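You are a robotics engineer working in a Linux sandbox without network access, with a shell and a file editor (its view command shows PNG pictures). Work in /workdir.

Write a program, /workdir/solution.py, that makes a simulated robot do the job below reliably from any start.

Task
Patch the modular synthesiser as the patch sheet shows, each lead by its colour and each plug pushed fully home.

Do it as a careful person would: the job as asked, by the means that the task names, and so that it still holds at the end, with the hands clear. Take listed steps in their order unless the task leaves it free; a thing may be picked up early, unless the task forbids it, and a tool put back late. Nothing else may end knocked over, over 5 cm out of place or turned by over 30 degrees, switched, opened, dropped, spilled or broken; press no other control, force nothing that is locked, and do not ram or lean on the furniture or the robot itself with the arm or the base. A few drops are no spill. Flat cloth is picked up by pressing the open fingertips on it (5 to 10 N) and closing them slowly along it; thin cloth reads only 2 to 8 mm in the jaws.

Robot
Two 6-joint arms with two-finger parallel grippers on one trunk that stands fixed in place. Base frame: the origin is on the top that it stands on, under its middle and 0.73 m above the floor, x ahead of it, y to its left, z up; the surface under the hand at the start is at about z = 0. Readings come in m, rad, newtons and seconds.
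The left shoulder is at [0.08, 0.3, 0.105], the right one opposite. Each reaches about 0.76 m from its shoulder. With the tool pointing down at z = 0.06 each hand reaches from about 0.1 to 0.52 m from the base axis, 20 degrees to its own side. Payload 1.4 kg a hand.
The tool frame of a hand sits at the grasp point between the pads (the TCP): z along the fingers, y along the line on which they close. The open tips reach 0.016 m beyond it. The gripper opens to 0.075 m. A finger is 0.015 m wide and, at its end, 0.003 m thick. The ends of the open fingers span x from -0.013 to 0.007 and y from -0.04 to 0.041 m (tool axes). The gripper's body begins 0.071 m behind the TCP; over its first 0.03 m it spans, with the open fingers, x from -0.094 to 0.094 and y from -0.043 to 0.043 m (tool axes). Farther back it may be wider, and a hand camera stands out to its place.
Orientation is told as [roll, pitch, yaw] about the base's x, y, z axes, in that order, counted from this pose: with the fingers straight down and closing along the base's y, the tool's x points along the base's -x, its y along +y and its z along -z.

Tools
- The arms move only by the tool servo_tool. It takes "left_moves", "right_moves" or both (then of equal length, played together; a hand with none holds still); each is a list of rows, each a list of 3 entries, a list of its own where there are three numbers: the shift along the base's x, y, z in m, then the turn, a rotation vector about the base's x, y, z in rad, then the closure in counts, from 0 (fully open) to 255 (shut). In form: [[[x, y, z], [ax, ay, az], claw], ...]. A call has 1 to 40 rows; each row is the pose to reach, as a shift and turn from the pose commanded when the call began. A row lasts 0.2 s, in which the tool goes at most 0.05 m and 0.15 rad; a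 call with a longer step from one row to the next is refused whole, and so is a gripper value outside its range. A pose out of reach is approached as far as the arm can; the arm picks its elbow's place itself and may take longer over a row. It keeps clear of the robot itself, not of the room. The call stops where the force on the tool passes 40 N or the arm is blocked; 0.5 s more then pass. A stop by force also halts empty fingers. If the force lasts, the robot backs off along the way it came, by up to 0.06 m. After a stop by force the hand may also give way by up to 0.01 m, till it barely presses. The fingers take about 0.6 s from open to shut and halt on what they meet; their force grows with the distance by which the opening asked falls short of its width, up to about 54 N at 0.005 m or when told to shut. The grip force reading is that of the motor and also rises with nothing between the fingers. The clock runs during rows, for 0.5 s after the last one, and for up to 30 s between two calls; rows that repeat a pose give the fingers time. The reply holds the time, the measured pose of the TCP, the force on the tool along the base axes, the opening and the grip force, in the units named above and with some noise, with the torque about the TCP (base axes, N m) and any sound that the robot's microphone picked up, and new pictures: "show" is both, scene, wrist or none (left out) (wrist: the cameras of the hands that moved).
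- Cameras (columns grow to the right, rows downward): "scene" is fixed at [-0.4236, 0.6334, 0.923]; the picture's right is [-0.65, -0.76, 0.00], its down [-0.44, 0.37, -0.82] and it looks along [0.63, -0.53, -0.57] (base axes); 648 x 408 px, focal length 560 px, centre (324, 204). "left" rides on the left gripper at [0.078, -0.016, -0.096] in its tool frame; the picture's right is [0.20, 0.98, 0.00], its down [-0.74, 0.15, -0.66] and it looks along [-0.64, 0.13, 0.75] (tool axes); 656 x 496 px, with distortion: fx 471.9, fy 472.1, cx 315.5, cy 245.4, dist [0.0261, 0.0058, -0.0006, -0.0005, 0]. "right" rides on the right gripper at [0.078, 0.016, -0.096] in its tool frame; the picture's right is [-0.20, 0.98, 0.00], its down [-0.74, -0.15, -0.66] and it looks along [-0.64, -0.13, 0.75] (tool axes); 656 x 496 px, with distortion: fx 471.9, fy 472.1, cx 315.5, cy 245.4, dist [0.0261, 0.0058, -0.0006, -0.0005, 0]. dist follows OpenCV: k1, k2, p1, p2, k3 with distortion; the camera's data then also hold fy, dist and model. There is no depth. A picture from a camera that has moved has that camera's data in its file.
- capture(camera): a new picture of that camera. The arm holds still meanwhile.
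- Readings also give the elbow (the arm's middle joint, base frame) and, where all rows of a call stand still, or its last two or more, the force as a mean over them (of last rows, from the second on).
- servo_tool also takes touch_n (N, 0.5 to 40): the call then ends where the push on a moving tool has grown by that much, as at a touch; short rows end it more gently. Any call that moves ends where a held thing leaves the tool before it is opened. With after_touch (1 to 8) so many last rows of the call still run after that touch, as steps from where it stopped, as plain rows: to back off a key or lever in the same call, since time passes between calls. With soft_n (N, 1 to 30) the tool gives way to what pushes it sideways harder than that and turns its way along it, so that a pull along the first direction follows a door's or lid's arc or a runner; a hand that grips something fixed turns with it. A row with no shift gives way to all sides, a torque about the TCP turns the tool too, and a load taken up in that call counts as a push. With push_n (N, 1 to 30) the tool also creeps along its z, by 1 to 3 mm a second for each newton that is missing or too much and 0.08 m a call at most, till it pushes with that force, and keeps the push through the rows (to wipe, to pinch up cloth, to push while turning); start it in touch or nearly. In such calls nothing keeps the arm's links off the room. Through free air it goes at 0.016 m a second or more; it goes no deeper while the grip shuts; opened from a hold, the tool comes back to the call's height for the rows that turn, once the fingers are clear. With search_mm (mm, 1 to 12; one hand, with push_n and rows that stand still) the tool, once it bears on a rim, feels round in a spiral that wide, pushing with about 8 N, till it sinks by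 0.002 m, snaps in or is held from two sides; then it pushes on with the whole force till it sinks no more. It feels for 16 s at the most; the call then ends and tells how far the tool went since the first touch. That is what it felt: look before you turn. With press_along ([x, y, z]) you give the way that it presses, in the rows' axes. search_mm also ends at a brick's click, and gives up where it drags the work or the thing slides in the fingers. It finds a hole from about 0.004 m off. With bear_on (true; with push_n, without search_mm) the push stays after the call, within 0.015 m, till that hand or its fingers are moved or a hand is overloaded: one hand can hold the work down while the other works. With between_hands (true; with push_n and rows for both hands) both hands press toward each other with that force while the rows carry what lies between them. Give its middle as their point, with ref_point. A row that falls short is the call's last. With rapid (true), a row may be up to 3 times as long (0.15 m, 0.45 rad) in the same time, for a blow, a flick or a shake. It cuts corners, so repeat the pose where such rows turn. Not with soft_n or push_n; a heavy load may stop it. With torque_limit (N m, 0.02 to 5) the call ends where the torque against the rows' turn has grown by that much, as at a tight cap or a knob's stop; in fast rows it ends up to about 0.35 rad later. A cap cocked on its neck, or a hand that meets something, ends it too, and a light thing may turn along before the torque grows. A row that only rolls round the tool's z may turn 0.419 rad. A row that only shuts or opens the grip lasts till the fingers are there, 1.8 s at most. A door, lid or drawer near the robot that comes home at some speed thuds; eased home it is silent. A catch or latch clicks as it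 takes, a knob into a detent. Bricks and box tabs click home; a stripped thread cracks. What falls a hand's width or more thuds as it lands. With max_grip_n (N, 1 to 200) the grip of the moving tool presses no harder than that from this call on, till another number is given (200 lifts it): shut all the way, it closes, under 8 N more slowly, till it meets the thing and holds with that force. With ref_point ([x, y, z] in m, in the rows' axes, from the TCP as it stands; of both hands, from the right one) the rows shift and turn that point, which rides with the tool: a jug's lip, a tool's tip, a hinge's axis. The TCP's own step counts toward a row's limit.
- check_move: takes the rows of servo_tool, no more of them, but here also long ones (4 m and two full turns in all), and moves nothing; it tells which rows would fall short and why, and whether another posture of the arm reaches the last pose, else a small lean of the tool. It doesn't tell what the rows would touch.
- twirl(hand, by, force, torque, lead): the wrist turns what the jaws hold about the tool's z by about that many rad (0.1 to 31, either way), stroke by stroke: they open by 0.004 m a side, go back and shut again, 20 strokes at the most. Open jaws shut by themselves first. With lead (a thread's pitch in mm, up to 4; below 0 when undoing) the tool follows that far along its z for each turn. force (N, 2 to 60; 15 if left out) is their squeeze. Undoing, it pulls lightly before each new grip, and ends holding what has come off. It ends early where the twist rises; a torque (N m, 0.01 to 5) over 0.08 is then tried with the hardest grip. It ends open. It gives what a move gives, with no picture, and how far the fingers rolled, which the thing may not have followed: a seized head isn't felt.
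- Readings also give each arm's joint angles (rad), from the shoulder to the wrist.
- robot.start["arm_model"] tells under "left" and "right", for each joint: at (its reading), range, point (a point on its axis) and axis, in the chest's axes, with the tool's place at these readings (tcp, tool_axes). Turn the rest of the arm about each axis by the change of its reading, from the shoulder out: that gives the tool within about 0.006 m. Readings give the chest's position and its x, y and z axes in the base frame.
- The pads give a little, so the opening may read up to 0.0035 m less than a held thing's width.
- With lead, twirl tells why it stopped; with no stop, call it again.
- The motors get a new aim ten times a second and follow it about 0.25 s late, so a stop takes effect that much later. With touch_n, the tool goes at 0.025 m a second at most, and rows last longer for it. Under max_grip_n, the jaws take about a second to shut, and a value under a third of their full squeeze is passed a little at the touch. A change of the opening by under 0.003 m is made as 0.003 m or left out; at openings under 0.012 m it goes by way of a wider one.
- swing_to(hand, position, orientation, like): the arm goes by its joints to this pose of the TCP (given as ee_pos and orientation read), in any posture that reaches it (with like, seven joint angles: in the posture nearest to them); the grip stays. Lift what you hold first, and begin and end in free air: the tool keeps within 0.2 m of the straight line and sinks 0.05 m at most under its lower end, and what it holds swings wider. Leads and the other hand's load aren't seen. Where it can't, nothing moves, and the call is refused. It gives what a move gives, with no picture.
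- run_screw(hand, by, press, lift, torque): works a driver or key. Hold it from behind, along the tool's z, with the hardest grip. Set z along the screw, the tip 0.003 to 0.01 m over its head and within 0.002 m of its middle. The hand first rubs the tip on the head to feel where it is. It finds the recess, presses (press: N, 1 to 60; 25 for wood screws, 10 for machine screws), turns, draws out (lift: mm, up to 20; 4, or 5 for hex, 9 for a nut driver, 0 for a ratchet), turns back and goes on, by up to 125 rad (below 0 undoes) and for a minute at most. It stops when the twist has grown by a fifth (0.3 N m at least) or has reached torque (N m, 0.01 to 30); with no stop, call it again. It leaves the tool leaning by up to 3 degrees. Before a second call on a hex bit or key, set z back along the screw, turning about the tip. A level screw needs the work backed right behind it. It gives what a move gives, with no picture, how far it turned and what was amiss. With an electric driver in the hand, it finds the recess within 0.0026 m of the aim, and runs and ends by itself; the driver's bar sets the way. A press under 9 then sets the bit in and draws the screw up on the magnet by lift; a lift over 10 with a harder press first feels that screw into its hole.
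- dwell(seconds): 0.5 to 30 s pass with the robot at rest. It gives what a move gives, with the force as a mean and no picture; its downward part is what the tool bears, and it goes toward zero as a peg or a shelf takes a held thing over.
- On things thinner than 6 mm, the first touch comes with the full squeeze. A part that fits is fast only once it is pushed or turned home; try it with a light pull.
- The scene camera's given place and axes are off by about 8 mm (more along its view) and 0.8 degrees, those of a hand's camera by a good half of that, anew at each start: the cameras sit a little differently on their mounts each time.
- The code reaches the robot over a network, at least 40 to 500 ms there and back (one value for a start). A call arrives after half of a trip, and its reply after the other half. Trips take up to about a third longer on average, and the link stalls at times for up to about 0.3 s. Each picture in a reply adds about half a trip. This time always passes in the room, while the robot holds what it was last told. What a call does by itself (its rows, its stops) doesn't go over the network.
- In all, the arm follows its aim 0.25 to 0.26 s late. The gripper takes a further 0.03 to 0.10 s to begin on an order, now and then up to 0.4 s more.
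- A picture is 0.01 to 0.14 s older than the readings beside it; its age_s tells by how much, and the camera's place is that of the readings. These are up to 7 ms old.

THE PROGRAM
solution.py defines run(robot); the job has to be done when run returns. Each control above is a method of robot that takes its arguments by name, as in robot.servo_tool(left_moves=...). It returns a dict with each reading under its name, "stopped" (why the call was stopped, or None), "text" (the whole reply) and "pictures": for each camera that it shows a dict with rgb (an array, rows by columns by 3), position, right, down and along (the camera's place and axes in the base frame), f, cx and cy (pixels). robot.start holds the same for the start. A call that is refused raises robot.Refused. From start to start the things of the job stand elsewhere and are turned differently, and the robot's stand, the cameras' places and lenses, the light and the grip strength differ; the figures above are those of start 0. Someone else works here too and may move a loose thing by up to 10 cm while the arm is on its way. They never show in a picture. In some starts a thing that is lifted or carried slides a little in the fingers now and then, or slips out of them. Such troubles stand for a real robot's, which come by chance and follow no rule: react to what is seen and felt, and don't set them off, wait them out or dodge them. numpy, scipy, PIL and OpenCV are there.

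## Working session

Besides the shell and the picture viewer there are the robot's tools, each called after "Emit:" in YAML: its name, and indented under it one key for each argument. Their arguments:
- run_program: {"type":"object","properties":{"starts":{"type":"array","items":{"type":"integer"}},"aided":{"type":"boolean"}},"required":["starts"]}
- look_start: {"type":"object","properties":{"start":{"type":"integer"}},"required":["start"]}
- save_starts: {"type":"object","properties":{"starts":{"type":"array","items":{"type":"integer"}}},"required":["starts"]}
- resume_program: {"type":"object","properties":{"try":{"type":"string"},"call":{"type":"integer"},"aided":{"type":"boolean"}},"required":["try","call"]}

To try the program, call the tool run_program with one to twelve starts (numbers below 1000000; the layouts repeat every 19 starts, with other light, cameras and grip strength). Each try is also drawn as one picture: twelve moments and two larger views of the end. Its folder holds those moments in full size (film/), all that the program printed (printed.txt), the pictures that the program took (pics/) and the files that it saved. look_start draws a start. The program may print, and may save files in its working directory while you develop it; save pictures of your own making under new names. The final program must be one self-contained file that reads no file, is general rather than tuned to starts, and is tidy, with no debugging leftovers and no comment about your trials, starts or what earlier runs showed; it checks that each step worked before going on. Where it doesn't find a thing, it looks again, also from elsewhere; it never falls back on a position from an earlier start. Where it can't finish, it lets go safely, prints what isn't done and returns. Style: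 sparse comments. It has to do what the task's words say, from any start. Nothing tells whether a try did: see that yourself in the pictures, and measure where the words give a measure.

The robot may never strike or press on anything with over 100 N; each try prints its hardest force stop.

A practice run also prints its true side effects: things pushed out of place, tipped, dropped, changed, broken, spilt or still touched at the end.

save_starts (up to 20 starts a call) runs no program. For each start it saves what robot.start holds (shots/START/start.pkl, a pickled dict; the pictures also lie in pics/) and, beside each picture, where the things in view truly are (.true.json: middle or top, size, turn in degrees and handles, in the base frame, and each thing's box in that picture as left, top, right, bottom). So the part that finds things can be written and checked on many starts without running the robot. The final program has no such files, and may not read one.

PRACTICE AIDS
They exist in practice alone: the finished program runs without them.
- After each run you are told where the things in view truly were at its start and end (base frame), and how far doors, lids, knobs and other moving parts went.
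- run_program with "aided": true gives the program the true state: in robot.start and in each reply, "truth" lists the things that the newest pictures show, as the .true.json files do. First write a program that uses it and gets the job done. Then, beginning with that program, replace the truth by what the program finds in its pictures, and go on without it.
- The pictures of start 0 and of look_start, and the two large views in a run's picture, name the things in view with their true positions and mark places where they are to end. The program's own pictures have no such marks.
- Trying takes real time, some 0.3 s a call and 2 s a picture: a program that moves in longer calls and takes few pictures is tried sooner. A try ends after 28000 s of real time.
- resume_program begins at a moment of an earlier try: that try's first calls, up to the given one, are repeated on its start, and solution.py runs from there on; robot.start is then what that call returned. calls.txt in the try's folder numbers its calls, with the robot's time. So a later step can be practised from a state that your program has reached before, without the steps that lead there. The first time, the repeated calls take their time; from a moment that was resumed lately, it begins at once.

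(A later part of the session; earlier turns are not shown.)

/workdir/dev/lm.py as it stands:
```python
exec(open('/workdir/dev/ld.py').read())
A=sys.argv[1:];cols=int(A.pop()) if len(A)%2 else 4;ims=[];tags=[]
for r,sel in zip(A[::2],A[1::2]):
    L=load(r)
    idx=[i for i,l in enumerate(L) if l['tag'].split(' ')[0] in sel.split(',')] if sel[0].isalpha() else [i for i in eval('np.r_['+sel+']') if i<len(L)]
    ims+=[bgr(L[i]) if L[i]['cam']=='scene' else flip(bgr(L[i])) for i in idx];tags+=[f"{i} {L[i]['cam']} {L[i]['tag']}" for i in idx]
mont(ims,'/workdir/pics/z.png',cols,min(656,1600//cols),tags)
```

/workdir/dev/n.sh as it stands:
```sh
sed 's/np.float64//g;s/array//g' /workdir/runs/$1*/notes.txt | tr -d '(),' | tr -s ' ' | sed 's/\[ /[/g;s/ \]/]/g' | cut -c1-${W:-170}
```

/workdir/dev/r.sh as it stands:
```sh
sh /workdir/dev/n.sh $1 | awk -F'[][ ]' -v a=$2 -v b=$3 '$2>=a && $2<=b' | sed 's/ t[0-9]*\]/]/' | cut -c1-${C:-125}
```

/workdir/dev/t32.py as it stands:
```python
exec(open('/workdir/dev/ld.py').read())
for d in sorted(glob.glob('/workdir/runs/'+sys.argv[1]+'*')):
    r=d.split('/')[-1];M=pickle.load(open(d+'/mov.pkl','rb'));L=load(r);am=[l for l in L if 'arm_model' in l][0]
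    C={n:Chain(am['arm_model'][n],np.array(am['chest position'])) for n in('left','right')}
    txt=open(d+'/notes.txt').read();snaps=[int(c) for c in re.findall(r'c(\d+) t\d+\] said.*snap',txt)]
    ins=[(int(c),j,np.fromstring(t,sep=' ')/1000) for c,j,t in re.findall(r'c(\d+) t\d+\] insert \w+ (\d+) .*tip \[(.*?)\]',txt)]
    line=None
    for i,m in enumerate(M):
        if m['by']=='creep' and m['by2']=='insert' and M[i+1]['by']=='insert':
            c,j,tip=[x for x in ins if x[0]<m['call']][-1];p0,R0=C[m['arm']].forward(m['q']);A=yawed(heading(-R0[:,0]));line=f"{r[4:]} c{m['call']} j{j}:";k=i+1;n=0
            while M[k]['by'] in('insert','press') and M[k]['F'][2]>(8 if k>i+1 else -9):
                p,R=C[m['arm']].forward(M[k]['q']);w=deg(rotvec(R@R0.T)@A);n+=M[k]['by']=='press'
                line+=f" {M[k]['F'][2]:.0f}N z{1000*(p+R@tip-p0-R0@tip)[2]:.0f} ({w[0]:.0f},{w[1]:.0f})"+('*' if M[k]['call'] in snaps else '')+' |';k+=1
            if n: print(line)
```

```bash
cd /workdir; sed -i "s/forward(m\['q'\]);/forward(m['q'])[:2];/; s/forward(M\[k\]\['q'\]);/forward(M[k]['q'])[:2];/" dev/t32.py; python3 dev/t32.py 024
```

```text
start11 c78 j13: 4N z-2 (-0,0) | 11N z-7 (-1,1) | 15N z-13 (-2,1)* |
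start11 c115 j12: 4N z-2 (-0,0) | 10N z-7 (-1,1) | 12N z-7 (-1,1) | 12N z-7 (-1,1) | 13N z-7 (-1,1) | 13N z-7 (-1,1) |
start11 c284 j6: 4N z-3 (0,0) | 13N z-9 (1,1) | 19N z-14 (1,1)* |
start17 c75 j13: 3N z-3 (-0,0) | 10N z-9 (-1,1) | 14N z-10 (-1,1) | 20N z-11 (-2,1) | 23N z-19 (-2,2)* |
start17 c118 j12: 6N z-1 (-0,0) | 11N z-6 (-1,0) | 13N z-8 (-1,0) | 19N z-13 (-1,1)* |
start17 c159 j10: 6N z-2 (-0,0) | 13N z-7 (-1,1) | 20N z-14 (-1,1)* |
start17 c192 j8: 3N z-2 (-0,0) | 13N z-8 (-1,1) | 21N z-15 (-1,1)* |
start17 c379 j7: 4N z-3 (-0,1) | 10N z-11 (-0,2) | 15N z-13 (-0,2) |
start17 c461 j6: 5N z-1 (0,0) | 10N z-8 (1,1) | 14N z-9 (1,1) | 20N z-14 (1,1)* |
start17 c496 j14: 6N z-3 (0,0) | 14N z-11 (1,1) | 20N z-17 (1,1)* |
start2 c75 j13: 3N z-2 (-0,0) | 10N z-7 (-1,1) | 13N z-8 (-1,1) | 19N z-10 (-1,1) | 22N z-17 (-2,1)* |
start2 c299 j10: 5N z-2 (-0,0) | 12N z-6 (-0,1) | 20N z-8 (-1,1) | 25N z-11 (-2,1) | 32N z-13 (-2,1) |
start2 c317 j10: 6N z-2 (-0,0) | 13N z-5 (-1,0) | 21N z-8 (-1,1) | 27N z-11 (-2,1) | 34N z-12 (-2,1) |
start2 c337 j10: 2N z-2 (-0,0) | 12N z-7 (-1,1) | 17N z-11 (-2,1) | 24N z-18 (-2,2)* |
start3 c158 j13: 6N z-2 (-0,0) | 13N z-8 (-0,1) | 17N z-14 (-1,1)* |
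start3 c342 j12: 5N z-2 (0,0) | 13N z-3 (-0,1) | 20N z-5 (-0,1) | 26N z-8 (-1,2) | 29N z-20 (-2,2) |
start3 c396 j6: 5N z-2 (0,0) | 12N z-8 (0,1) | 13N z-9 (0,1) | 19N z-13 (0,1)* |
start3 c462 j14: 4N z-3 (0,0) | 11N z-8 (1,1) | 23N z-10 (1,1) | 26N z-14 (2,1) | 32N z-17 (2,1) |
start3 c484 j14: 5N z-2 (0,0) | 15N z-8 (1,1) | 22N z-11 (2,1) | 25N z-16 (2,1) | 31N z-16 (2,2) |
start3 c502 j14: 6N z-2 (0,0) | 13N z-8 (1,1) | 22N z-13 (2,1) | 28N z-15 (2,2) | 33N z-16 (2,2) |
start6 c93 j13: 6N z-3 (-0,0) | 10N z-10 (-1,1) | 20N z-16 (-2,2)* |
start6 c163 j12: 5N z-3 (-0,1) | 12N z-8 (-0,1) | 13N z-9 (-0,1) | 21N z-11 (-0,1) | 24N z-17 (-1,1) | 31N z-22 (-1,1)* |
start6 c206 j6: 4N z-2 (0,0) | 12N z-8 (1,1) | 21N z-14 (1,1)* |
start6 c277 j14: 6N z-3 (0,0) | 15N z-11 (1,1) | 21N z-17 (2,2)* |
start6 c314 j0: 5N z-2 (0,0) | 13N z-7 (0,1) | 21N z-11 (1,1) | 24N z-19 (1,2)* |
start6 c358 j5: 5N z-2 (-0,0) | 13N z-9 (-0,1) | 20N z-16 (-1,2) |
start6 c397 j10: 4N z-2 (-0,0) | 12N z-9 (-1,1) | 19N z-15 (-1,2)* |
start6 c590 j7: 4N z-4 (-0,1) | 15N z-7 (-1,1) | 22N z-11 (-2,2) | 27N z-16 (-2,3) | 32N z-24 (-2,4) |
start9 c78 j13: 5N z-2 (-0,0) | 12N z-9 (-1,1) | 16N z-15 (-1,2)* |
start9 c129 j12: 3N z-2 (-0,0) | 10N z-8 (-1,0) | 13N z-9 (-1,1) | 18N z-14 (-1,1)* |
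start9 c179 j10: 4N z-4 (0,0) | 10N z-12 (-0,2) |
start9 c249 j8: 6N z-3 (-0,0) | 13N z-10 (0,2) | 20N z-17 (-0,2)* |
start9 c294 j7: 4N z-4 (-0,1) | 12N z-10 (-1,1) | 13N z-12 (-1,1) | 21N z-15 (-1,2) | 26N z-20 (-2,2) | 30N z-26 (-2,2) |
start9 c316 j7: 4N z-1 (0,0) | 9N z-11 (-0,2) | 13N z-12 (-0,2) | 19N z-16 (-0,3) | 23N z-22 (-0,4) |
start9 c352 j7: 5N z-4 (-0,1) | 18N z-12 (-1,3) | 20N z-14 (-1,3) | 26N z-21 (-1,5) | 32N z-24 (-1,5) |
```

```bash
cd /workdir; python3 dev/lm.py 024_start9 103,105,106,113,114,128 024_start2 100 024_start3 158 024_start17 82,83,125 024_start6 53 4
```

```text
(no output)
```

View /workdir/pics/z.png

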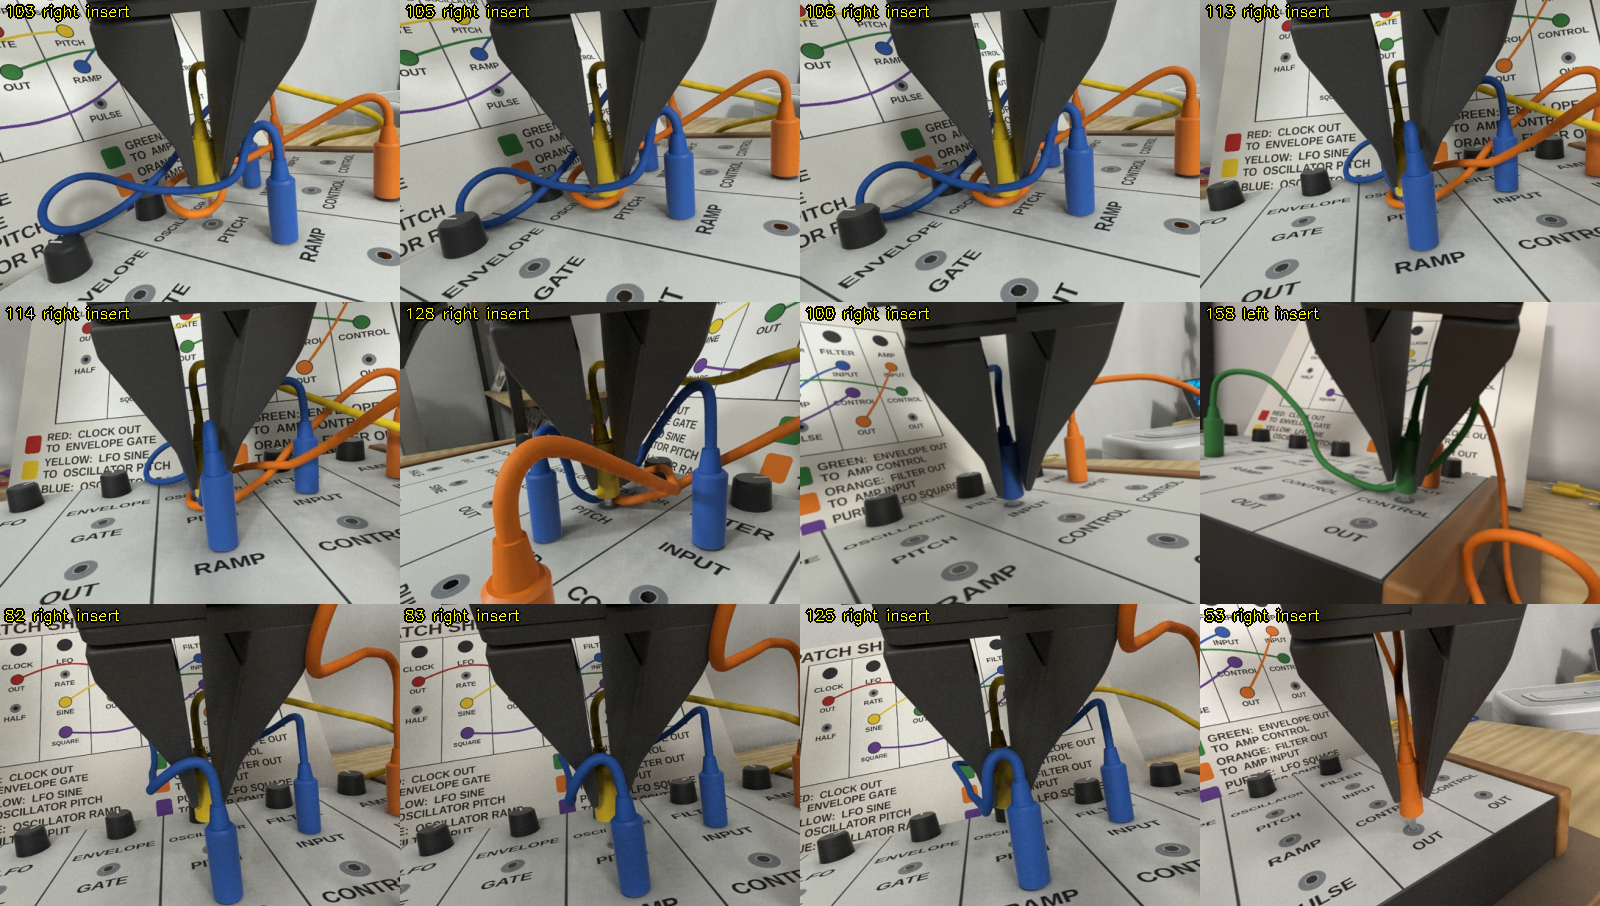

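```bash
cd /workdir; f(){ C=140 sh dev/r.sh $1 $2 $3 | grep -E 'hover|low|true|gripped' | grep -v '0.063\]'; echo; }; f 024_start3 140 144; f 024_start6 84 88; f 024_start11 112 115; f 024_start2 116 120;  python3 dev/lm.py 024_start3 140,141,143 024_start6 84,85,87 024_start11 112,113,114 024_start2 116,117,119 024_start17 144,146,153 5
```

```text
[140 c410] hover green cost 0.2996 32 [-0.01 -0.19 -0.98] [-15.7 196.1 -20.9] [2.7 3.7 3.5] 131.4 -64.4
[140 c410] true [0.284 0.261 0.02] 42 41 [-0.003 0.043]
[141 c414] low [-0. 3.2 10.3] -10.7 -63.9 [0.4 0.3 6.9]
[141 c414] true [0.283 0.265 0.019] 34 46 [-0.003 0.042]
[142 c417] low [0.5 1.3 12.] -12.0 -60.0 [2. 0.6 9.]
[142 c417] true [0.283 0.268 0.017] 30 49 [-0.005 0.039]
[143 c420] low [1.4 -2. 13.5] -12.9 -55.6 [2.2 0.3 11.5]
[143 c420] true [0.281 0.27 0.016] 32 53 [-0.005 0.037]
[143 c422] gripped p=[296.8 269.1 49.] z=[-0.14 -0.01 -0.99] F=[2.5 -0.4 1.2] open=0.0 gf=45.1
[143 c422] true [0.274 0.272 0.018] 28 47 [-0.004 0.04]

[84 c218] hover green cost 0.07156 32 [-0.01 -0.09 -1.] [-18.1 196.6 -23.4] [2. 2.7 1.7] 128.8 -63.2
[84 c218] true [0.347 0.207 0.02] 43 41 [-0.004 0.043]
[85 c222] low [-2.9 1.3 12.4] -12.4 -37.6 [0.4 1.4 2.7]
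[85 c222] true [0.346 0.213 0.017] 36 50 [-0.004 0.039]
[86 c225] low [-0.1 -2.7 12.] -11.7 0.0 [1.5 0.9 8.4]
[86 c225] true [0.344 0.217 0.015] 40 57 [-0.005 0.035]
[87 c228] low [0.2 -6.1 11.3] -10.7 0.0 [4.2 1.5 8.9]
[87 c228] true [0.342 0.222 0.013] 43 61 [-0.006 0.032]
[87 c230] gripped p=[356.5 220.5 38.8] z=[-0.03 0.02 -1.] F=[2.5 0.3 0.9] open=0.0 gf=45.7
[87 c230] true [0.331 0.225 0.014] 37 58 [-0.006 0.034]

[112 c296] hover green cost 5.261 92 [-0.03 -0.17 -0.98] [85.2 196.1 -32.8] [0.3 -0.2 4.2] 92.9 0.0
[112 c296] true [0.322 0.229 0.014] -1 83 [0.003 0.026]
[113 c300] low [-1.8 2.6 6.] -6.3 0.0 [1.8 1.1 6.7]
[113 c300] true [0.322 0.229 0.014] -1 83 [0.003 0.026]
[114 c303] low [-4. 0.4 4.5] -4.4 0.0 [1.6 2.2 9.1]
[114 c303] true [0.322 0.229 0.014] -1 83 [0.003 0.026]
[114 c304] gripped p=[338.9 243.1 29.8] z=[-0.15 0.01 -0.99] F=[1.3 1.5 8.6] open=0.0 gf=42.8
[114 c304] true [0.32 0.233 0.015] -17 57 [-0.006 0.035]

[116 c350] hover blue cost 1.905 76 [0.24 0.17 -0.96] [49.9 -219.3 -40.2] [0.1 -0.3 0.4] -128.7 0.0
[116 c350] true [0.241 -0.244 0.009] -21 72 [-0.007 0.025]
[117 c354] low [-5.4 -1.4 8.7] -9.8 0.0 [3.1 -1.4 11.1]
[117 c354] true [0.241 -0.244 0.009] -21 72 [-0.007 0.025]
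[118 c357] low [-1.3 0.2 10.4] -10.2 0.0 [3.8 -3.5 16.1]
[118 c357] true [0.241 -0.244 0.009] -21 72 [-0.007 0.025]
[119 c360] low [-3.9 -0. 8.8] -9.3 0.0 [3.5 -2.9 13.9]
[119 c360] true [0.241 -0.244 0.009] -21 72 [-0.007 0.025]
[119 c362] gripped p=[253.1 -243.1 29.7] z=[-0.28 0. -0.96] F=[1. 0.5 -1.5] open=0.0 gf=41.2
[119 c362] true [0.242 -0.243 0.008] -26 80 [-0.005 0.02]
```

View /workdir/pics/z.png

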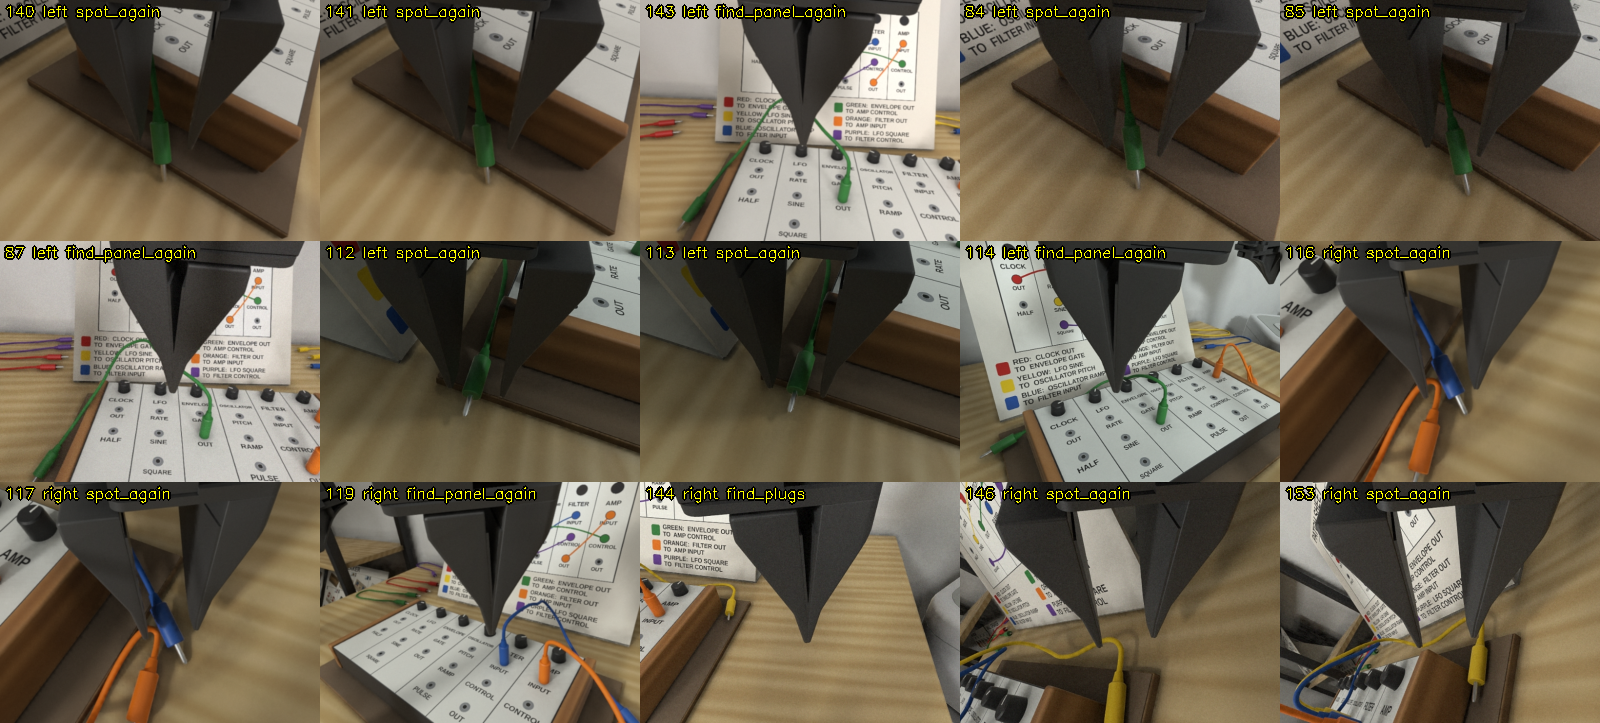

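```bash
cd /workdir; ls; wc -l src/*.py dev/dbg.py; cat src/e_job.py
```

```text
dev
pics
runs
shots
solution.py
src
src_old
start0
  146 src/a_geom.py
  356 src/b_vision.py
  203 src/c_arm.py
  253 src/d_scene.py
  438 src/e_job.py
   81 dev/dbg.py
 1477 total


class Job:
    def __init__(self, robot):
        readings = dict(robot.start)
        self.arms = [Arm(robot, name, readings) for name in ("left", "right")]
        self.room = Room(self.arms)
        self.panel = self.room.panel
        self.patch = {}
        self.last_seen = {}
        self.hands = {}
        self.random = np.random.default_rng(0)

    def glance(self, arm, p, azimuth, lean, claw):
        q = arm.nearest(p, facing(rad(azimuth) * arm.side, rad(lean)), margin=0.08)[0]
        arm.send(arm.through([q]), claw)
        return arm.look()

    def find_panel(self, arm):
        for x, y, lean in ((0.19, 0.12, 3), (0.19, 0.02, 20), (0.14, 0.04, -5)):
            self.panel.sight(arm, self.glance(arm, [x, y * arm.side, 0.17], -30, lean, 255))
            for aside in (0.04, -0.01, 0.08):
                p = np.clip(self.panel.at(-0.1, aside * arm.side, 0.12), [0.11, -0.2, 0], [0.27, 0.2, 1])
                view = self.glance(arm, p, -10, 8, 255)
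                if self.panel.sight(arm, view):
                    return True
        return False

    def survey(self):
        """Find the panel, and with its help the errors of the arms and their cameras."""
        self.panel.forget()
        views = {arm: [self.glance(arm, [0.24, 0.33 * arm.side, 0.16], 0, 10, 0)] for arm in self.arms}
        for arm in self.arms:
            sighted = 0
            if self.panel.sightings or self.find_panel(arm):
                for x, y, z, azimuth, lean, claw in SURVEY:
                    view = self.glance(arm, self.panel.at(x, y * arm.side, z), azimuth, lean, claw)
                    if self.panel.sight(arm, view):
                        self.panel.calibrate(self.arms)
                        arm.gains = arm.gains * self.panel.white_balance(view) ** 0.6
                        sighted += 1
                    if not claw:
                        views[arm].append(view)
                arm.find_eye(views[arm])
            D('eye',sighted,mm(arm.eye),arm.gains) #DBG
            arm.send(arm.through([arm.nearest([0.24, 0.36 * arm.side, 0.16], facing(0, rad(10)))[0]]), 255)
            if sighted < 3 or not self.panel.calibrate(self.arms):
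                return False
        self.room.board = self.panel.p, self.panel.R
        D('panel',mm(self.panel.p),deg(heading(self.panel.R[:,0])),deg(self.arms[0].offsets),deg(self.arms[1].offsets)) #DBG
        return True

    def find_panel_again(self, arm):
        for x, y, distance in ((0, 0.07, 0.23), (0, -0.03, 0.27), (-0.08, 0.08, 0.27), (0.07, 0.03, 0.3), (0, 0.16, 0.3)):
            view = self.room.look_at(arm, self.panel.at(x, y * arm.side), distance, -rad(15) * arm.side, rad(25))
            found = view and self.panel.track(view, *self.panel.search(view))
            D('refind',found and mm(found[0]-self.panel.p)) #DBG
            if found:
                self.panel.place(*found)
                return True
        return False

    def read_patch(self):
        """Read the sheet until two views of it agree."""
        patches = []
        for arm in self.arms:
            for distance, turn in ((0.36, 0), (0.33, -15), (0.4, 8), (0.3, -25), (0.37, -8)):
                p, R = self.room.sheet_pose()
                view = self.room.look_at(arm, p - 0.014 * R[:, 0], distance, rad(turn) * arm.side, rad(77))
                found = view and read_sheet(view, p, R)
                D('sheet',found and (found[2],mm(self.panel.local(found[0])),deg(heading(found[1][:,0])))) #DBG
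                if found:
                    p, R, patch = found
                    self.room.sheet = p, yawed(heading(R[:, 1]) - np.pi / 2) @ rot([0, SHEET_LEAN - np.pi / 2, 0])
                    if patch and patch in patches:
                        self.patch = patch
                        break
                    patches.append(patch)
            self.room.park(arm)
            if self.patch:
                return True
        return False

    def spot(self, view, colour):
        """The loose plugs of a colour in this view, and places where there may be more."""
        p, R = self.room.sheet_pose()
        page = np.mgrid[-0.165:0.12:20j, -0.2:0.2:20j, 0:1].reshape(3, -1).T @ R.T + p
        post = np.mgrid[-0.012:0.012:2j, -0.012:0.012:2j, 0:0.034:2j].reshape(3, -1).T
        posts = [self.panel.jack(jack) + post for jack in self.patch[colour] if jack in self.room.seated]
        ignored = view.silhouettes([page] + posts)
        found, hints = Outline(view, colour).plugs(ignored)
        if not found and view.mask(colour).any():
            brightest = np.percentile(view.hsv[..., 2][view.mask(colour) > 0], 99)
            found, more = Outline(view, colour, 0.53 * brightest).plugs(ignored)
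            hints = more or hints
        plugs = []
        for centre, axis in found:
            if centre[2] < BODY_R:
                centre = view.on_plane(view.pixels(centre), BODY_R * UP)[0]
            plugs.append((centre, unit(level(axis)) if centre[2] < 0.015 or abs(axis[2]) < 0.22 else axis))
        return plugs, hints

    def spot_again(self, arm, colour, plug):
        return min(self.spot(arm.look(), colour)[0], key=lambda other: norm(other[0] - plug[0]), default=None)

    def find_leads(self):
        """Note where each lead lies, and which arm has it on its side."""
        for places in (((0.4, 0), (0.56, 0)), ((0.34, 25), (0.48, -20), (0.64, 10))):
            for arm in self.arms:
                for x, azimuth in places:
                    target = np.array([x, self.panel.p[1] + 0.31 * arm.side, 0])
                    view = self.room.look_at(arm, target, 0.28, rad(azimuth) * arm.side)
                    for colour in self.patch if view else ():
                        for centre, _ in self.spot(view, colour)[0]:
                            self.seen(colour, centre)
                            self.hands[colour] = arm
                self.room.park(arm)
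            D('leads',{c:mm(p) for c,p in self.last_seen.items()}) #DBG
            if len(self.hands) == len(self.patch):
                return

    def seen(self, colour, centre):
        self.last_seen[colour] = centre
        p, R = self.room.sheet_pose()
        self.room.wall = max(self.room.wall, (centre - p) @ unit(level(R[:, 0])) + 0.03)

    def landing(self, arm, aside):
        p = level(self.panel.at(-0.03, aside * arm.side))
        p[0] = max(p[0], 0.23)
        return p

    def find_plugs(self, arm, colour):
        places = [(self.last_seen[colour], 0.25)] if colour in self.last_seen else []
        places += [(level(self.panel.at(x, y * arm.side)), 0.3) for x, y in
                   ((0.03, 0.3), (0.18, 0.3), (-0.1, 0.25), (0, 0.1), (0.32, 0.32), (-0.14, 0.05), (0.1, 0.42), (0, -0.1))]
        closer = 0
        while places:
            target, distance = places.pop(0)
            view = self.room.look_at(arm, target, distance, heading(target - arm.base) + self.random.uniform(-0.5, 0.5))
            plugs, hints = self.spot(view, colour) if view else ([], [])
            D('find',colour,mm(target),view is not None,[(mm(c),deg(heading(a)),deg(np.arcsin(a[2]))) for c,a in plugs],mm(hints)) #DBG
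            if plugs:
                return plugs
            if hints and closer < 4:
                places.insert(0, (hints[closer % len(hints)], 0.2))
                closer += 1
        return []

    def grasp(self, arm, plug):
        """The best way to take a loose plug: its cost, the plug's slant in the fingers, and the tool's axes."""
        options, best = [], None
        for skew, roll, slant in product((0, -12, 12, -24, 24, -33, 33), range(-170, 181, 10), SLANTS):
            R = holding(yawed(rad(skew)) @ plug[1], rad(slant), rad(roll))
            if R[2, 2] < -0.5 and R[2, 0] < 0.6 and abs(R[2, 1]) < 0.78:
                options.append((SLANTS[slant] + (R[2, 1] / 0.34) ** 2 + (skew / 18) ** 2, rad(slant), R))
        for cost, slant, R in sorted(options, key=lambda option: option[0]):
            if best and cost >= best[0]:
                break
            q, uneven = arm.solve(plug[0] - R @ planned_hold(slant)[:3], R, 0.07), abs(R[2, 1])
            for opening, penalty in ((0.012, np.inf), (PICK_OPENING, 3), (PICK_OPENING + 0.01, 1), (PICK_OPENING + 0.02, 0)):
                if q is None or self.room.clearance(arm, q, opening, 0.003 + (opening / 2 + 0.002) * uneven) < 0:
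                    break
                if cost + penalty < (best[0] if best else np.inf):
                    best = cost + penalty, slant, R
        return best

    def hover(self, arm, colour, plug, grasp):
        """Go over the plug and look at it from close by. Gives the plug and the grasp as they are then, or None."""
        for leeway in (0.3, 0.6, 0.9):
            self.seen(colour, plug[0])
            cost, slant, R = grasp
            p = plug[0] - R @ planned_hold(slant)[:3] + 0.05 * unit(UP - R[:, 2])
            q = arm.nearest(p, R, arm.seed(p, R))[0]
            before = plug
            plug = self.room.travel(arm, q, self.room.crossing_height(arm, q), claw_for(PICK_OPENING)) and self.spot_again(arm, colour, plug)
            D('hover',colour,'cost',grasp[0],deg(grasp[1]),R[2].round(2),plug and (mm(self.panel.local(plug[0])),mm(plug[0]-before[0]),deg(heading(plug[1])),deg(np.arcsin(plug[1][2]))));truth(arm,colour,1) #DBG
            if not plug:
                break
            if norm(plug[0] - before[0]) < 0.015 and angle_between(plug[1], before[1]) < leeway:
                turn = wrapped(heading(plug[1]) - heading(before[1])) if abs(plug[1][2]) < 0.4 else 0
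                return plug, (cost, slant, yawed(np.clip(turn, -0.15, 0.15)) @ R)
            grasp = self.grasp(arm, plug)
            if grasp is None:
                break
        return None

    def pick(self, arm, colour, plug, grasp):
        """Take up the plug under the hand. Gives the way it should sit in the fingers, or None."""
        hold, R = planned_hold(grasp[1]), grasp[2]
        sink = (PICK_OPENING / 2 - BODY_R) * abs(R[2, 1])
        depth = 0.007 if abs(plug[1][2]) < 0.4 else 0.002
        arm.bring(hold[:3], plug[0] + 0.016 * UP, R)
        arm.adjust(plug[0] + 0.012 * UP - arm.place_of(hold[:3]))
        # The hand bears on the springy cable as it comes down, which may shove the plug away.
        for _ in range(3):
            arm.creep(plug[0] + (sink - depth) * UP - arm.place_of(hold[:3]))
            plug = self.spot_again(arm, colour, plug)
            off = plug and plug[0] - arm.place_of(hold[:3])
            D('   low',plug and (mm(off@R),mm(off[2]),deg(np.arcsin(plug[1][2]))),arm.read('contact_force'));truth(arm,colour) #DBG
            if not plug or norm(off) > 0.045 or (abs(off @ plug[1]) < 0.0045 and abs(off @ R[:, 1]) < 0.008 and off[2] > -0.004 - sink):
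                break
            arm.creep(0.5 * level(off) + (0.012 if abs(off @ R[:, 1]) > 0.008 else 0.003) * UP)
        arm.grip(255, sink=sink)
        state(arm,'gripped');truth(arm,colour) #DBG
        if 0.002 < arm.read("opening") < 0.0128:
            arm.nudge(0.06 * unit(UP - R[:, 2]), 0.015)
            if arm.read("opening") > 0.002:
                return hold
        self.let_go(arm, PICK_OPENING)
        return None

    def haul(self, arm):
        """Lift a lead so that its other plug comes down beside the synthesiser."""
        R = rot([0, -rad(40), 0]) @ facing(rad(60) * arm.side)
        self.room.travel(arm, arm.nearest(self.landing(arm, 0.29) + 0.32 * UP, R, margin=0.1, weight=0.02)[0], 0.12, step=0.025)

    def lay_down(self, arm, colour, hold):
        """Put the held plug beside the synthesiser, turned so that it is easy to take."""
        centre, axis = in_hand(hold)
        fixed = [arm.side * JACKS[jack, 1] for jack in self.patch[colour] if jack in self.room.seated]
        spot = self.landing(arm, np.clip(fixed[0] + 0.2, 0.215, 0.28) if fixed else 0.24)
        spot[2] = max((centre + PIN_END * axis)[2] + 0.008, 0.028)
        for turn in (110, 90, 70, 140) if fixed else (-90, -110, -70, 90):
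            R = holding(direction(heading(spot - arm.base) + rad(turn) * arm.side), np.sign(hold[3]) * np.pi / 2)
            q = arm.solve(spot, R)
            if q is not None and self.room.clearance(arm, q) > 0:
                break
        else:
            q = arm.nearest(spot + 0.02 * UP, facing(0))[0]
        above = arm.shifted(q, 0.04 * UP)
        if self.room.travel(arm, above, self.room.crossing_height(arm, above), step=0.025):
            arm.nudge(-0.04 * UP)
        D('laid',turn,mm(arm.pose()[0]-spot)) #DBG
        self.last_seen[colour] = level(arm.pose()[0])
        self.let_go(arm)

    def let_go(self, arm, opening=0.022):
        arm.grip(claw_for(opening))
        arm.send(arm.through([arm.shifted(arm.aimed_joints(), height * UP, weight) for height, weight in ((0.04, 0.2), (0.09, 0.02))], 0.015))

    def measure(self, arm, colour, guess):
        """Hold the plug over the table to see how it sits in the fingers."""
        for azimuth in (50, -10, 85):
            p, R = self.landing(arm, HALF_WIDTH + 0.05) + 0.1 * UP, facing(rad(azimuth) * arm.side)
            q = arm.nearest(p, R, arm.seed(p, R))[0]
            if arm.holds_plug() and self.room.travel(arm, q, self.room.crossing_height(arm, q), step=0.025):
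                hold = arm.held_plug(arm.look(), colour, guess)
                if hold is not None:
                    return hold
        return None

    def wipe(self, arm, colour, hold, slant):
        """Swing the lightly held plug toward the fingers' line by stroking its pin against the synthesiser's cheek."""
        def poses(p, R, x, oblique, first):
            azimuth = heading(R[:, 0]) + arm.side * (np.pi / 2 - oblique)
            tilt, last = max(hold[3] - first, rad(35)), (slant - rad(26)) / 1.2 - 0.4 * (oblique - rad(10))
            low = 0.029 * np.cos(tilt) - 0.036
            stations = ((0.045, 0.04, first), (0.04, low, first), (0.029 * np.sin(tilt) - 0.007, low, first),
                        (0.003, 0.002, first), (-0.005, -0.005, last))
            spot = p + R @ [x, arm.side * HALF_WIDTH, 0]
            return [(spot + out * direction(azimuth) + z * UP - facing(azimuth, lean) @ PINCH, facing(azimuth, lean)) for out, z, lean in stations]

        def possible(way):
            qs = [arm.solve(*pose, 0.06) for pose in poses(self.panel.p, self.panel.R, *way)[1::3]]
            return all(q is not None for q in qs) and self.room.clearance(arm, qs[0]) > 0

        ways = [(x, rad(oblique), np.clip(hold[3] - rad(45), 0, rad(most)))
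                for oblique in (5, 12, 20, 28, 36, 45) for most in (20, 13, 5) for x in (0.0, 0.045, -0.045)]
        way = next(filter(possible, ways), None)
        p, R = self.panel.at(-0.05, arm.side * (HALF_WIDTH - 0.03), 0.11), self.panel.R @ facing(rad(12) * arm.side)
        p[0] = max(p[0], 0.17)
        found = way and self.room.travel(arm, arm.nearest(p, R, arm.seed(p, R))[0], 0.12, step=0.025) and self.panel.confirm(arm.look())
        D('wipe',way and (way[0],deg(way[1:])),deg(slant),'found',found and mm(found[0]-self.panel.p)) #DBG
        if not found:
            self.find_panel_again(arm)
            return hold
        path = [arm.nearest(*pose, arm.seed(*pose))[0] for pose in poses(*found, *way)]
        if arm.send(arm.through([self.room.raised(arm, path[0], 0.15), *path[:2]], 0.025)):
            arm.grip(255, 3)
            arm.send(arm.through(path[2:], 0.005))
        D('   wiped',mm((arm.place_of(PINCH)-found[0])@found[1]-[0,HALF_WIDTH*arm.side,0]),arm.read('contact_force'),arm.read('gripper_force'),arm.read('opening')) #DBG
        arm.send(arm.through([arm.shifted(arm.aimed_joints(), 0.06 * arm.side * self.panel.R[:, 1] + 0.015 * UP)], 0.012), max_grip_n=200)
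        guess = np.r_[hold[:3] + WIPED - PINCH - 0.002 * UP, slant + rad(3), 0]
        hold = arm.held_plug(arm.look(), colour, guess)
        return self.measure(arm, colour, guess) if hold is None else hold

    def approaches(self, arm, jack, hold):
        """Tool axes that set the held plug upright into the jack, best first."""
        centre, axis = in_hand(hold)
        found = []
        for azimuth in rad(np.arange(-120, 121, 10)):
            R = facing(azimuth, hold[3])
            R = turn_onto(R @ axis, -UP) @ R
            p = self.panel.jack(jack) + 0.013 * UP - R @ centre
            q = arm.solve(p, R, 0.1)
            if q is None or arm.nearest(p + 0.03 * UP, R, q, 0.08)[1] > 1e-3:
                continue
            room = self.room.clearance(arm, q, 0.022)
            sight = self.room.distance(np.linspace(p + R @ arm.eye, self.panel.jack(jack), 20)[:-5]).min()
            if room > -0.004:
                found.append(((azimuth - rad(30) * arm.side) ** 2 + 400 * max(0.008 - room, 0) + 100 * max(0.008 - sight, 0), R))
        return [R for _, R in sorted(found, key=lambda option: option[0])]

    def insert(self, arm, colour, jack, hold, R):
        """Lower the plug into the jack by sight and press it home."""
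        centre, axis = in_hand(hold)
        tip = centre + PIN_END * axis
        p = self.panel.jack(jack) + 0.025 * UP - R @ tip
        q = arm.nearest(p, R, arm.seed(p, R))[0]
        D('insert',colour,jack,'az',deg(heading(-R[:,0])),'tip',mm(tip)) #DBG
        if not self.room.travel(arm, q, 0.165 if self.room.seated else 0.11, step=0.025):
            return False
        arm.sounds, push, misses = "", 0, 0
        for _ in range(24):
            view = arm.look()
            found = self.panel.confirm(view)
            if not found or not arm.holds_plug() or misses > 3:
                D('   lost',found is None,misses) #DBG
                break
            origin, axes = found
            off = (arm.place_of(tip) - origin) @ axes - JACKS[jack]
            upright = turn_onto(arm.pose()[1] @ axis, -axes[:, 2])
            D('   off',mm(off),'DOWN' if push else '','tilt',deg(norm(rotvec(upright))),'shift',mm(origin+axes@JACKS[jack]-self.panel.jack(jack)),arm.read('contact_force'),deg(arm.drag)) #DBG
            if push and off[2] < -0.0035:
                if self.press(arm, tip, -axes[:, 2]):
                    return True
                arm.look();truth(arm,colour) #DBG
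                break
            if push == 6 and norm(off[:2]) < 0.002:
                push = 14
                arm.send(arm.through([arm.pushing(arm.joints(), -push * axes[:, 2], tip)], 0.006))
            elif push:
                # The pin stands on the panel, which shows how far from the camera its end is.
                p, R = arm.pose()
                tip += 0.7 * ((view.on_plane(view.pixels(p + R @ tip), origin, axes[:, 2])[0] - p) @ R - tip)
                D('   tip',mm(tip));truth(arm,colour) #DBG
                arm.creep(0.007 * UP)
                push, misses = 0, misses + 1
            elif off[2] > 0.013 or norm(rotvec(upright)) > rad(3.5):
                aim, aimed = arm.pose(arm.aimed_joints())
                arm.bring(tip, aim + aimed @ tip - axes @ (off - 0.009 * UP), upright @ aimed, 0.006)
            elif norm(off[:2]) > 0.0012 or off[2] > 0.006:
                arm.adjust(-axes @ (off - 0.0035 * UP))
            else:
                push = 6
                arm.creep(-axes @ (off + 0.004 * UP))
                D('   landed',mm((arm.place_of(tip) - origin) @ axes - JACKS[jack]),arm.read('contact_force')) #DBG
                arm.send(arm.through([arm.pushing(arm.joints() + arm.drag, -push * axes[:, 2], tip)], 0.006))
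        arm.send(arm.through([arm.shifted(arm.joints(), height * UP) for height in (0.02, 0.045)], 0.008))
        if not found:
            self.find_panel_again(arm)
        return False

    def press(self, arm, tip, way):
        """Push harder and harder until the plug snaps home."""
        for force in (15, 22, 28, 34):
            if "snap" not in arm.sounds:
                arm.send(arm.through([arm.pushing(arm.joints(), force * way, tip)], 0.008))
                D('   press',force,arm.read('contact_force')) #DBG
        arm.send(arm.through([arm.shifted(arm.joints(), 0.004 * UP)], 0.015))
        return "snap" in arm.sounds

    def take(self, arm, colour):
        grasps = [(plug, self.grasp(arm, plug)) for plug in self.find_plugs(arm, colour)]
        best = min((pair for pair in grasps if pair[1]), key=lambda pair: pair[1][0] - pair[0][0][0], default=None)
        best = best and self.hover(arm, colour, *best)
        return self.pick(arm, colour, *best) if best else None

    def plug_in(self, arm, colour):
        """One go at the lead's next plug."""
        jacks = self.open_jacks(colour)
        jack = max(jacks, key=lambda jack: arm.side * JACKS[jack, 1])
        planned = self.take(arm, colour)
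        if planned is None:
            return False
        usable = 0 < planned[3] < rad(100) and arm.holds_plug()
        hold = arm.held_plug(arm.look(), colour, planned) if usable else None
        if len(jacks) == 2:
            self.haul(arm)
        self.last_seen[colour] = self.landing(arm, 0.24)
        if usable and hold is None:
            hold = self.measure(arm, colour, planned)
        wipes, tried = 0, []
        while hold is not None and len(tried) < 3:
            slants = (slant for slant in rad([26, 32, 38, 44]) if self.approaches(arm, jack, np.r_[WIPED, slant - rad(4), 0]))
            slant = next(slants, rad(30))
            options = self.approaches(arm, jack, hold)
            if wipes < 3 and hold[3] > max(slant + rad(6), rad(42 + 3 * wipes) if options else 0):
                hold, wipes = self.wipe(arm, colour, hold, slant), wipes + 1
                continue
            if not options or hold[3] > rad(52):
                break
            tried.append(min(options, key=lambda R: sum(angle_between(R[:, 1], other[:, 1]) < rad(15) for other in tried)))
            if self.insert(arm, colour, jack, hold, tried[-1]):
                self.room.seated[jack] = colour
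                self.let_go(arm)
                scene(arm.robot,'seated');truth(arm,colour,1) #DBG
                return True
            planned, hold = hold, self.measure(arm, colour, hold)
        if arm.read("opening") > 0.002:
            self.lay_down(arm, colour, planned if hold is None else hold)
        return False

    def open_jacks(self, colour):
        return [jack for jack in self.patch[colour] if jack not in self.room.seated]

    def order(self):
        """The leads from near to far on each side, those first whose plugs will stand in front of the fewest jacks."""
        waiting = sorted(self.hands, key=lambda colour: self.last_seen[colour][0])
        ordered = []
        while waiting:
            def hidden(colour):
                later = [SOCKETS[jack] for other in waiting if other != colour for jack in self.patch[other]]
                return sum((SOCKETS[jack][0], SOCKETS[jack][1] - 1) in later for jack in self.patch[colour])

            ordered.append(min({self.hands[colour]: colour for colour in waiting[::-1]}.values(), key=hidden))
            waiting.remove(ordered[-1])
        return ordered

    def work(self):
        for colour in self.order():
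            arm = self.hands[colour]
            for _ in range(6):
                if not self.open_jacks(colour):
                    break
                checkpoint(colour);n=len(self.room.seated) #DBG
                if not self.plug_in(arm, colour):
                    self.find_panel_again(arm)
                failed(n==len(self.room.seated)) #DBG
            self.room.park(arm)
        print(len(self.room.seated),'seated;',G['fails'],'fails') #DBG


def run(robot):
    job = Job(robot)
    if any(job.survey() for _ in range(3)) and job.read_patch():
        job.find_leads()
        job.work()
```

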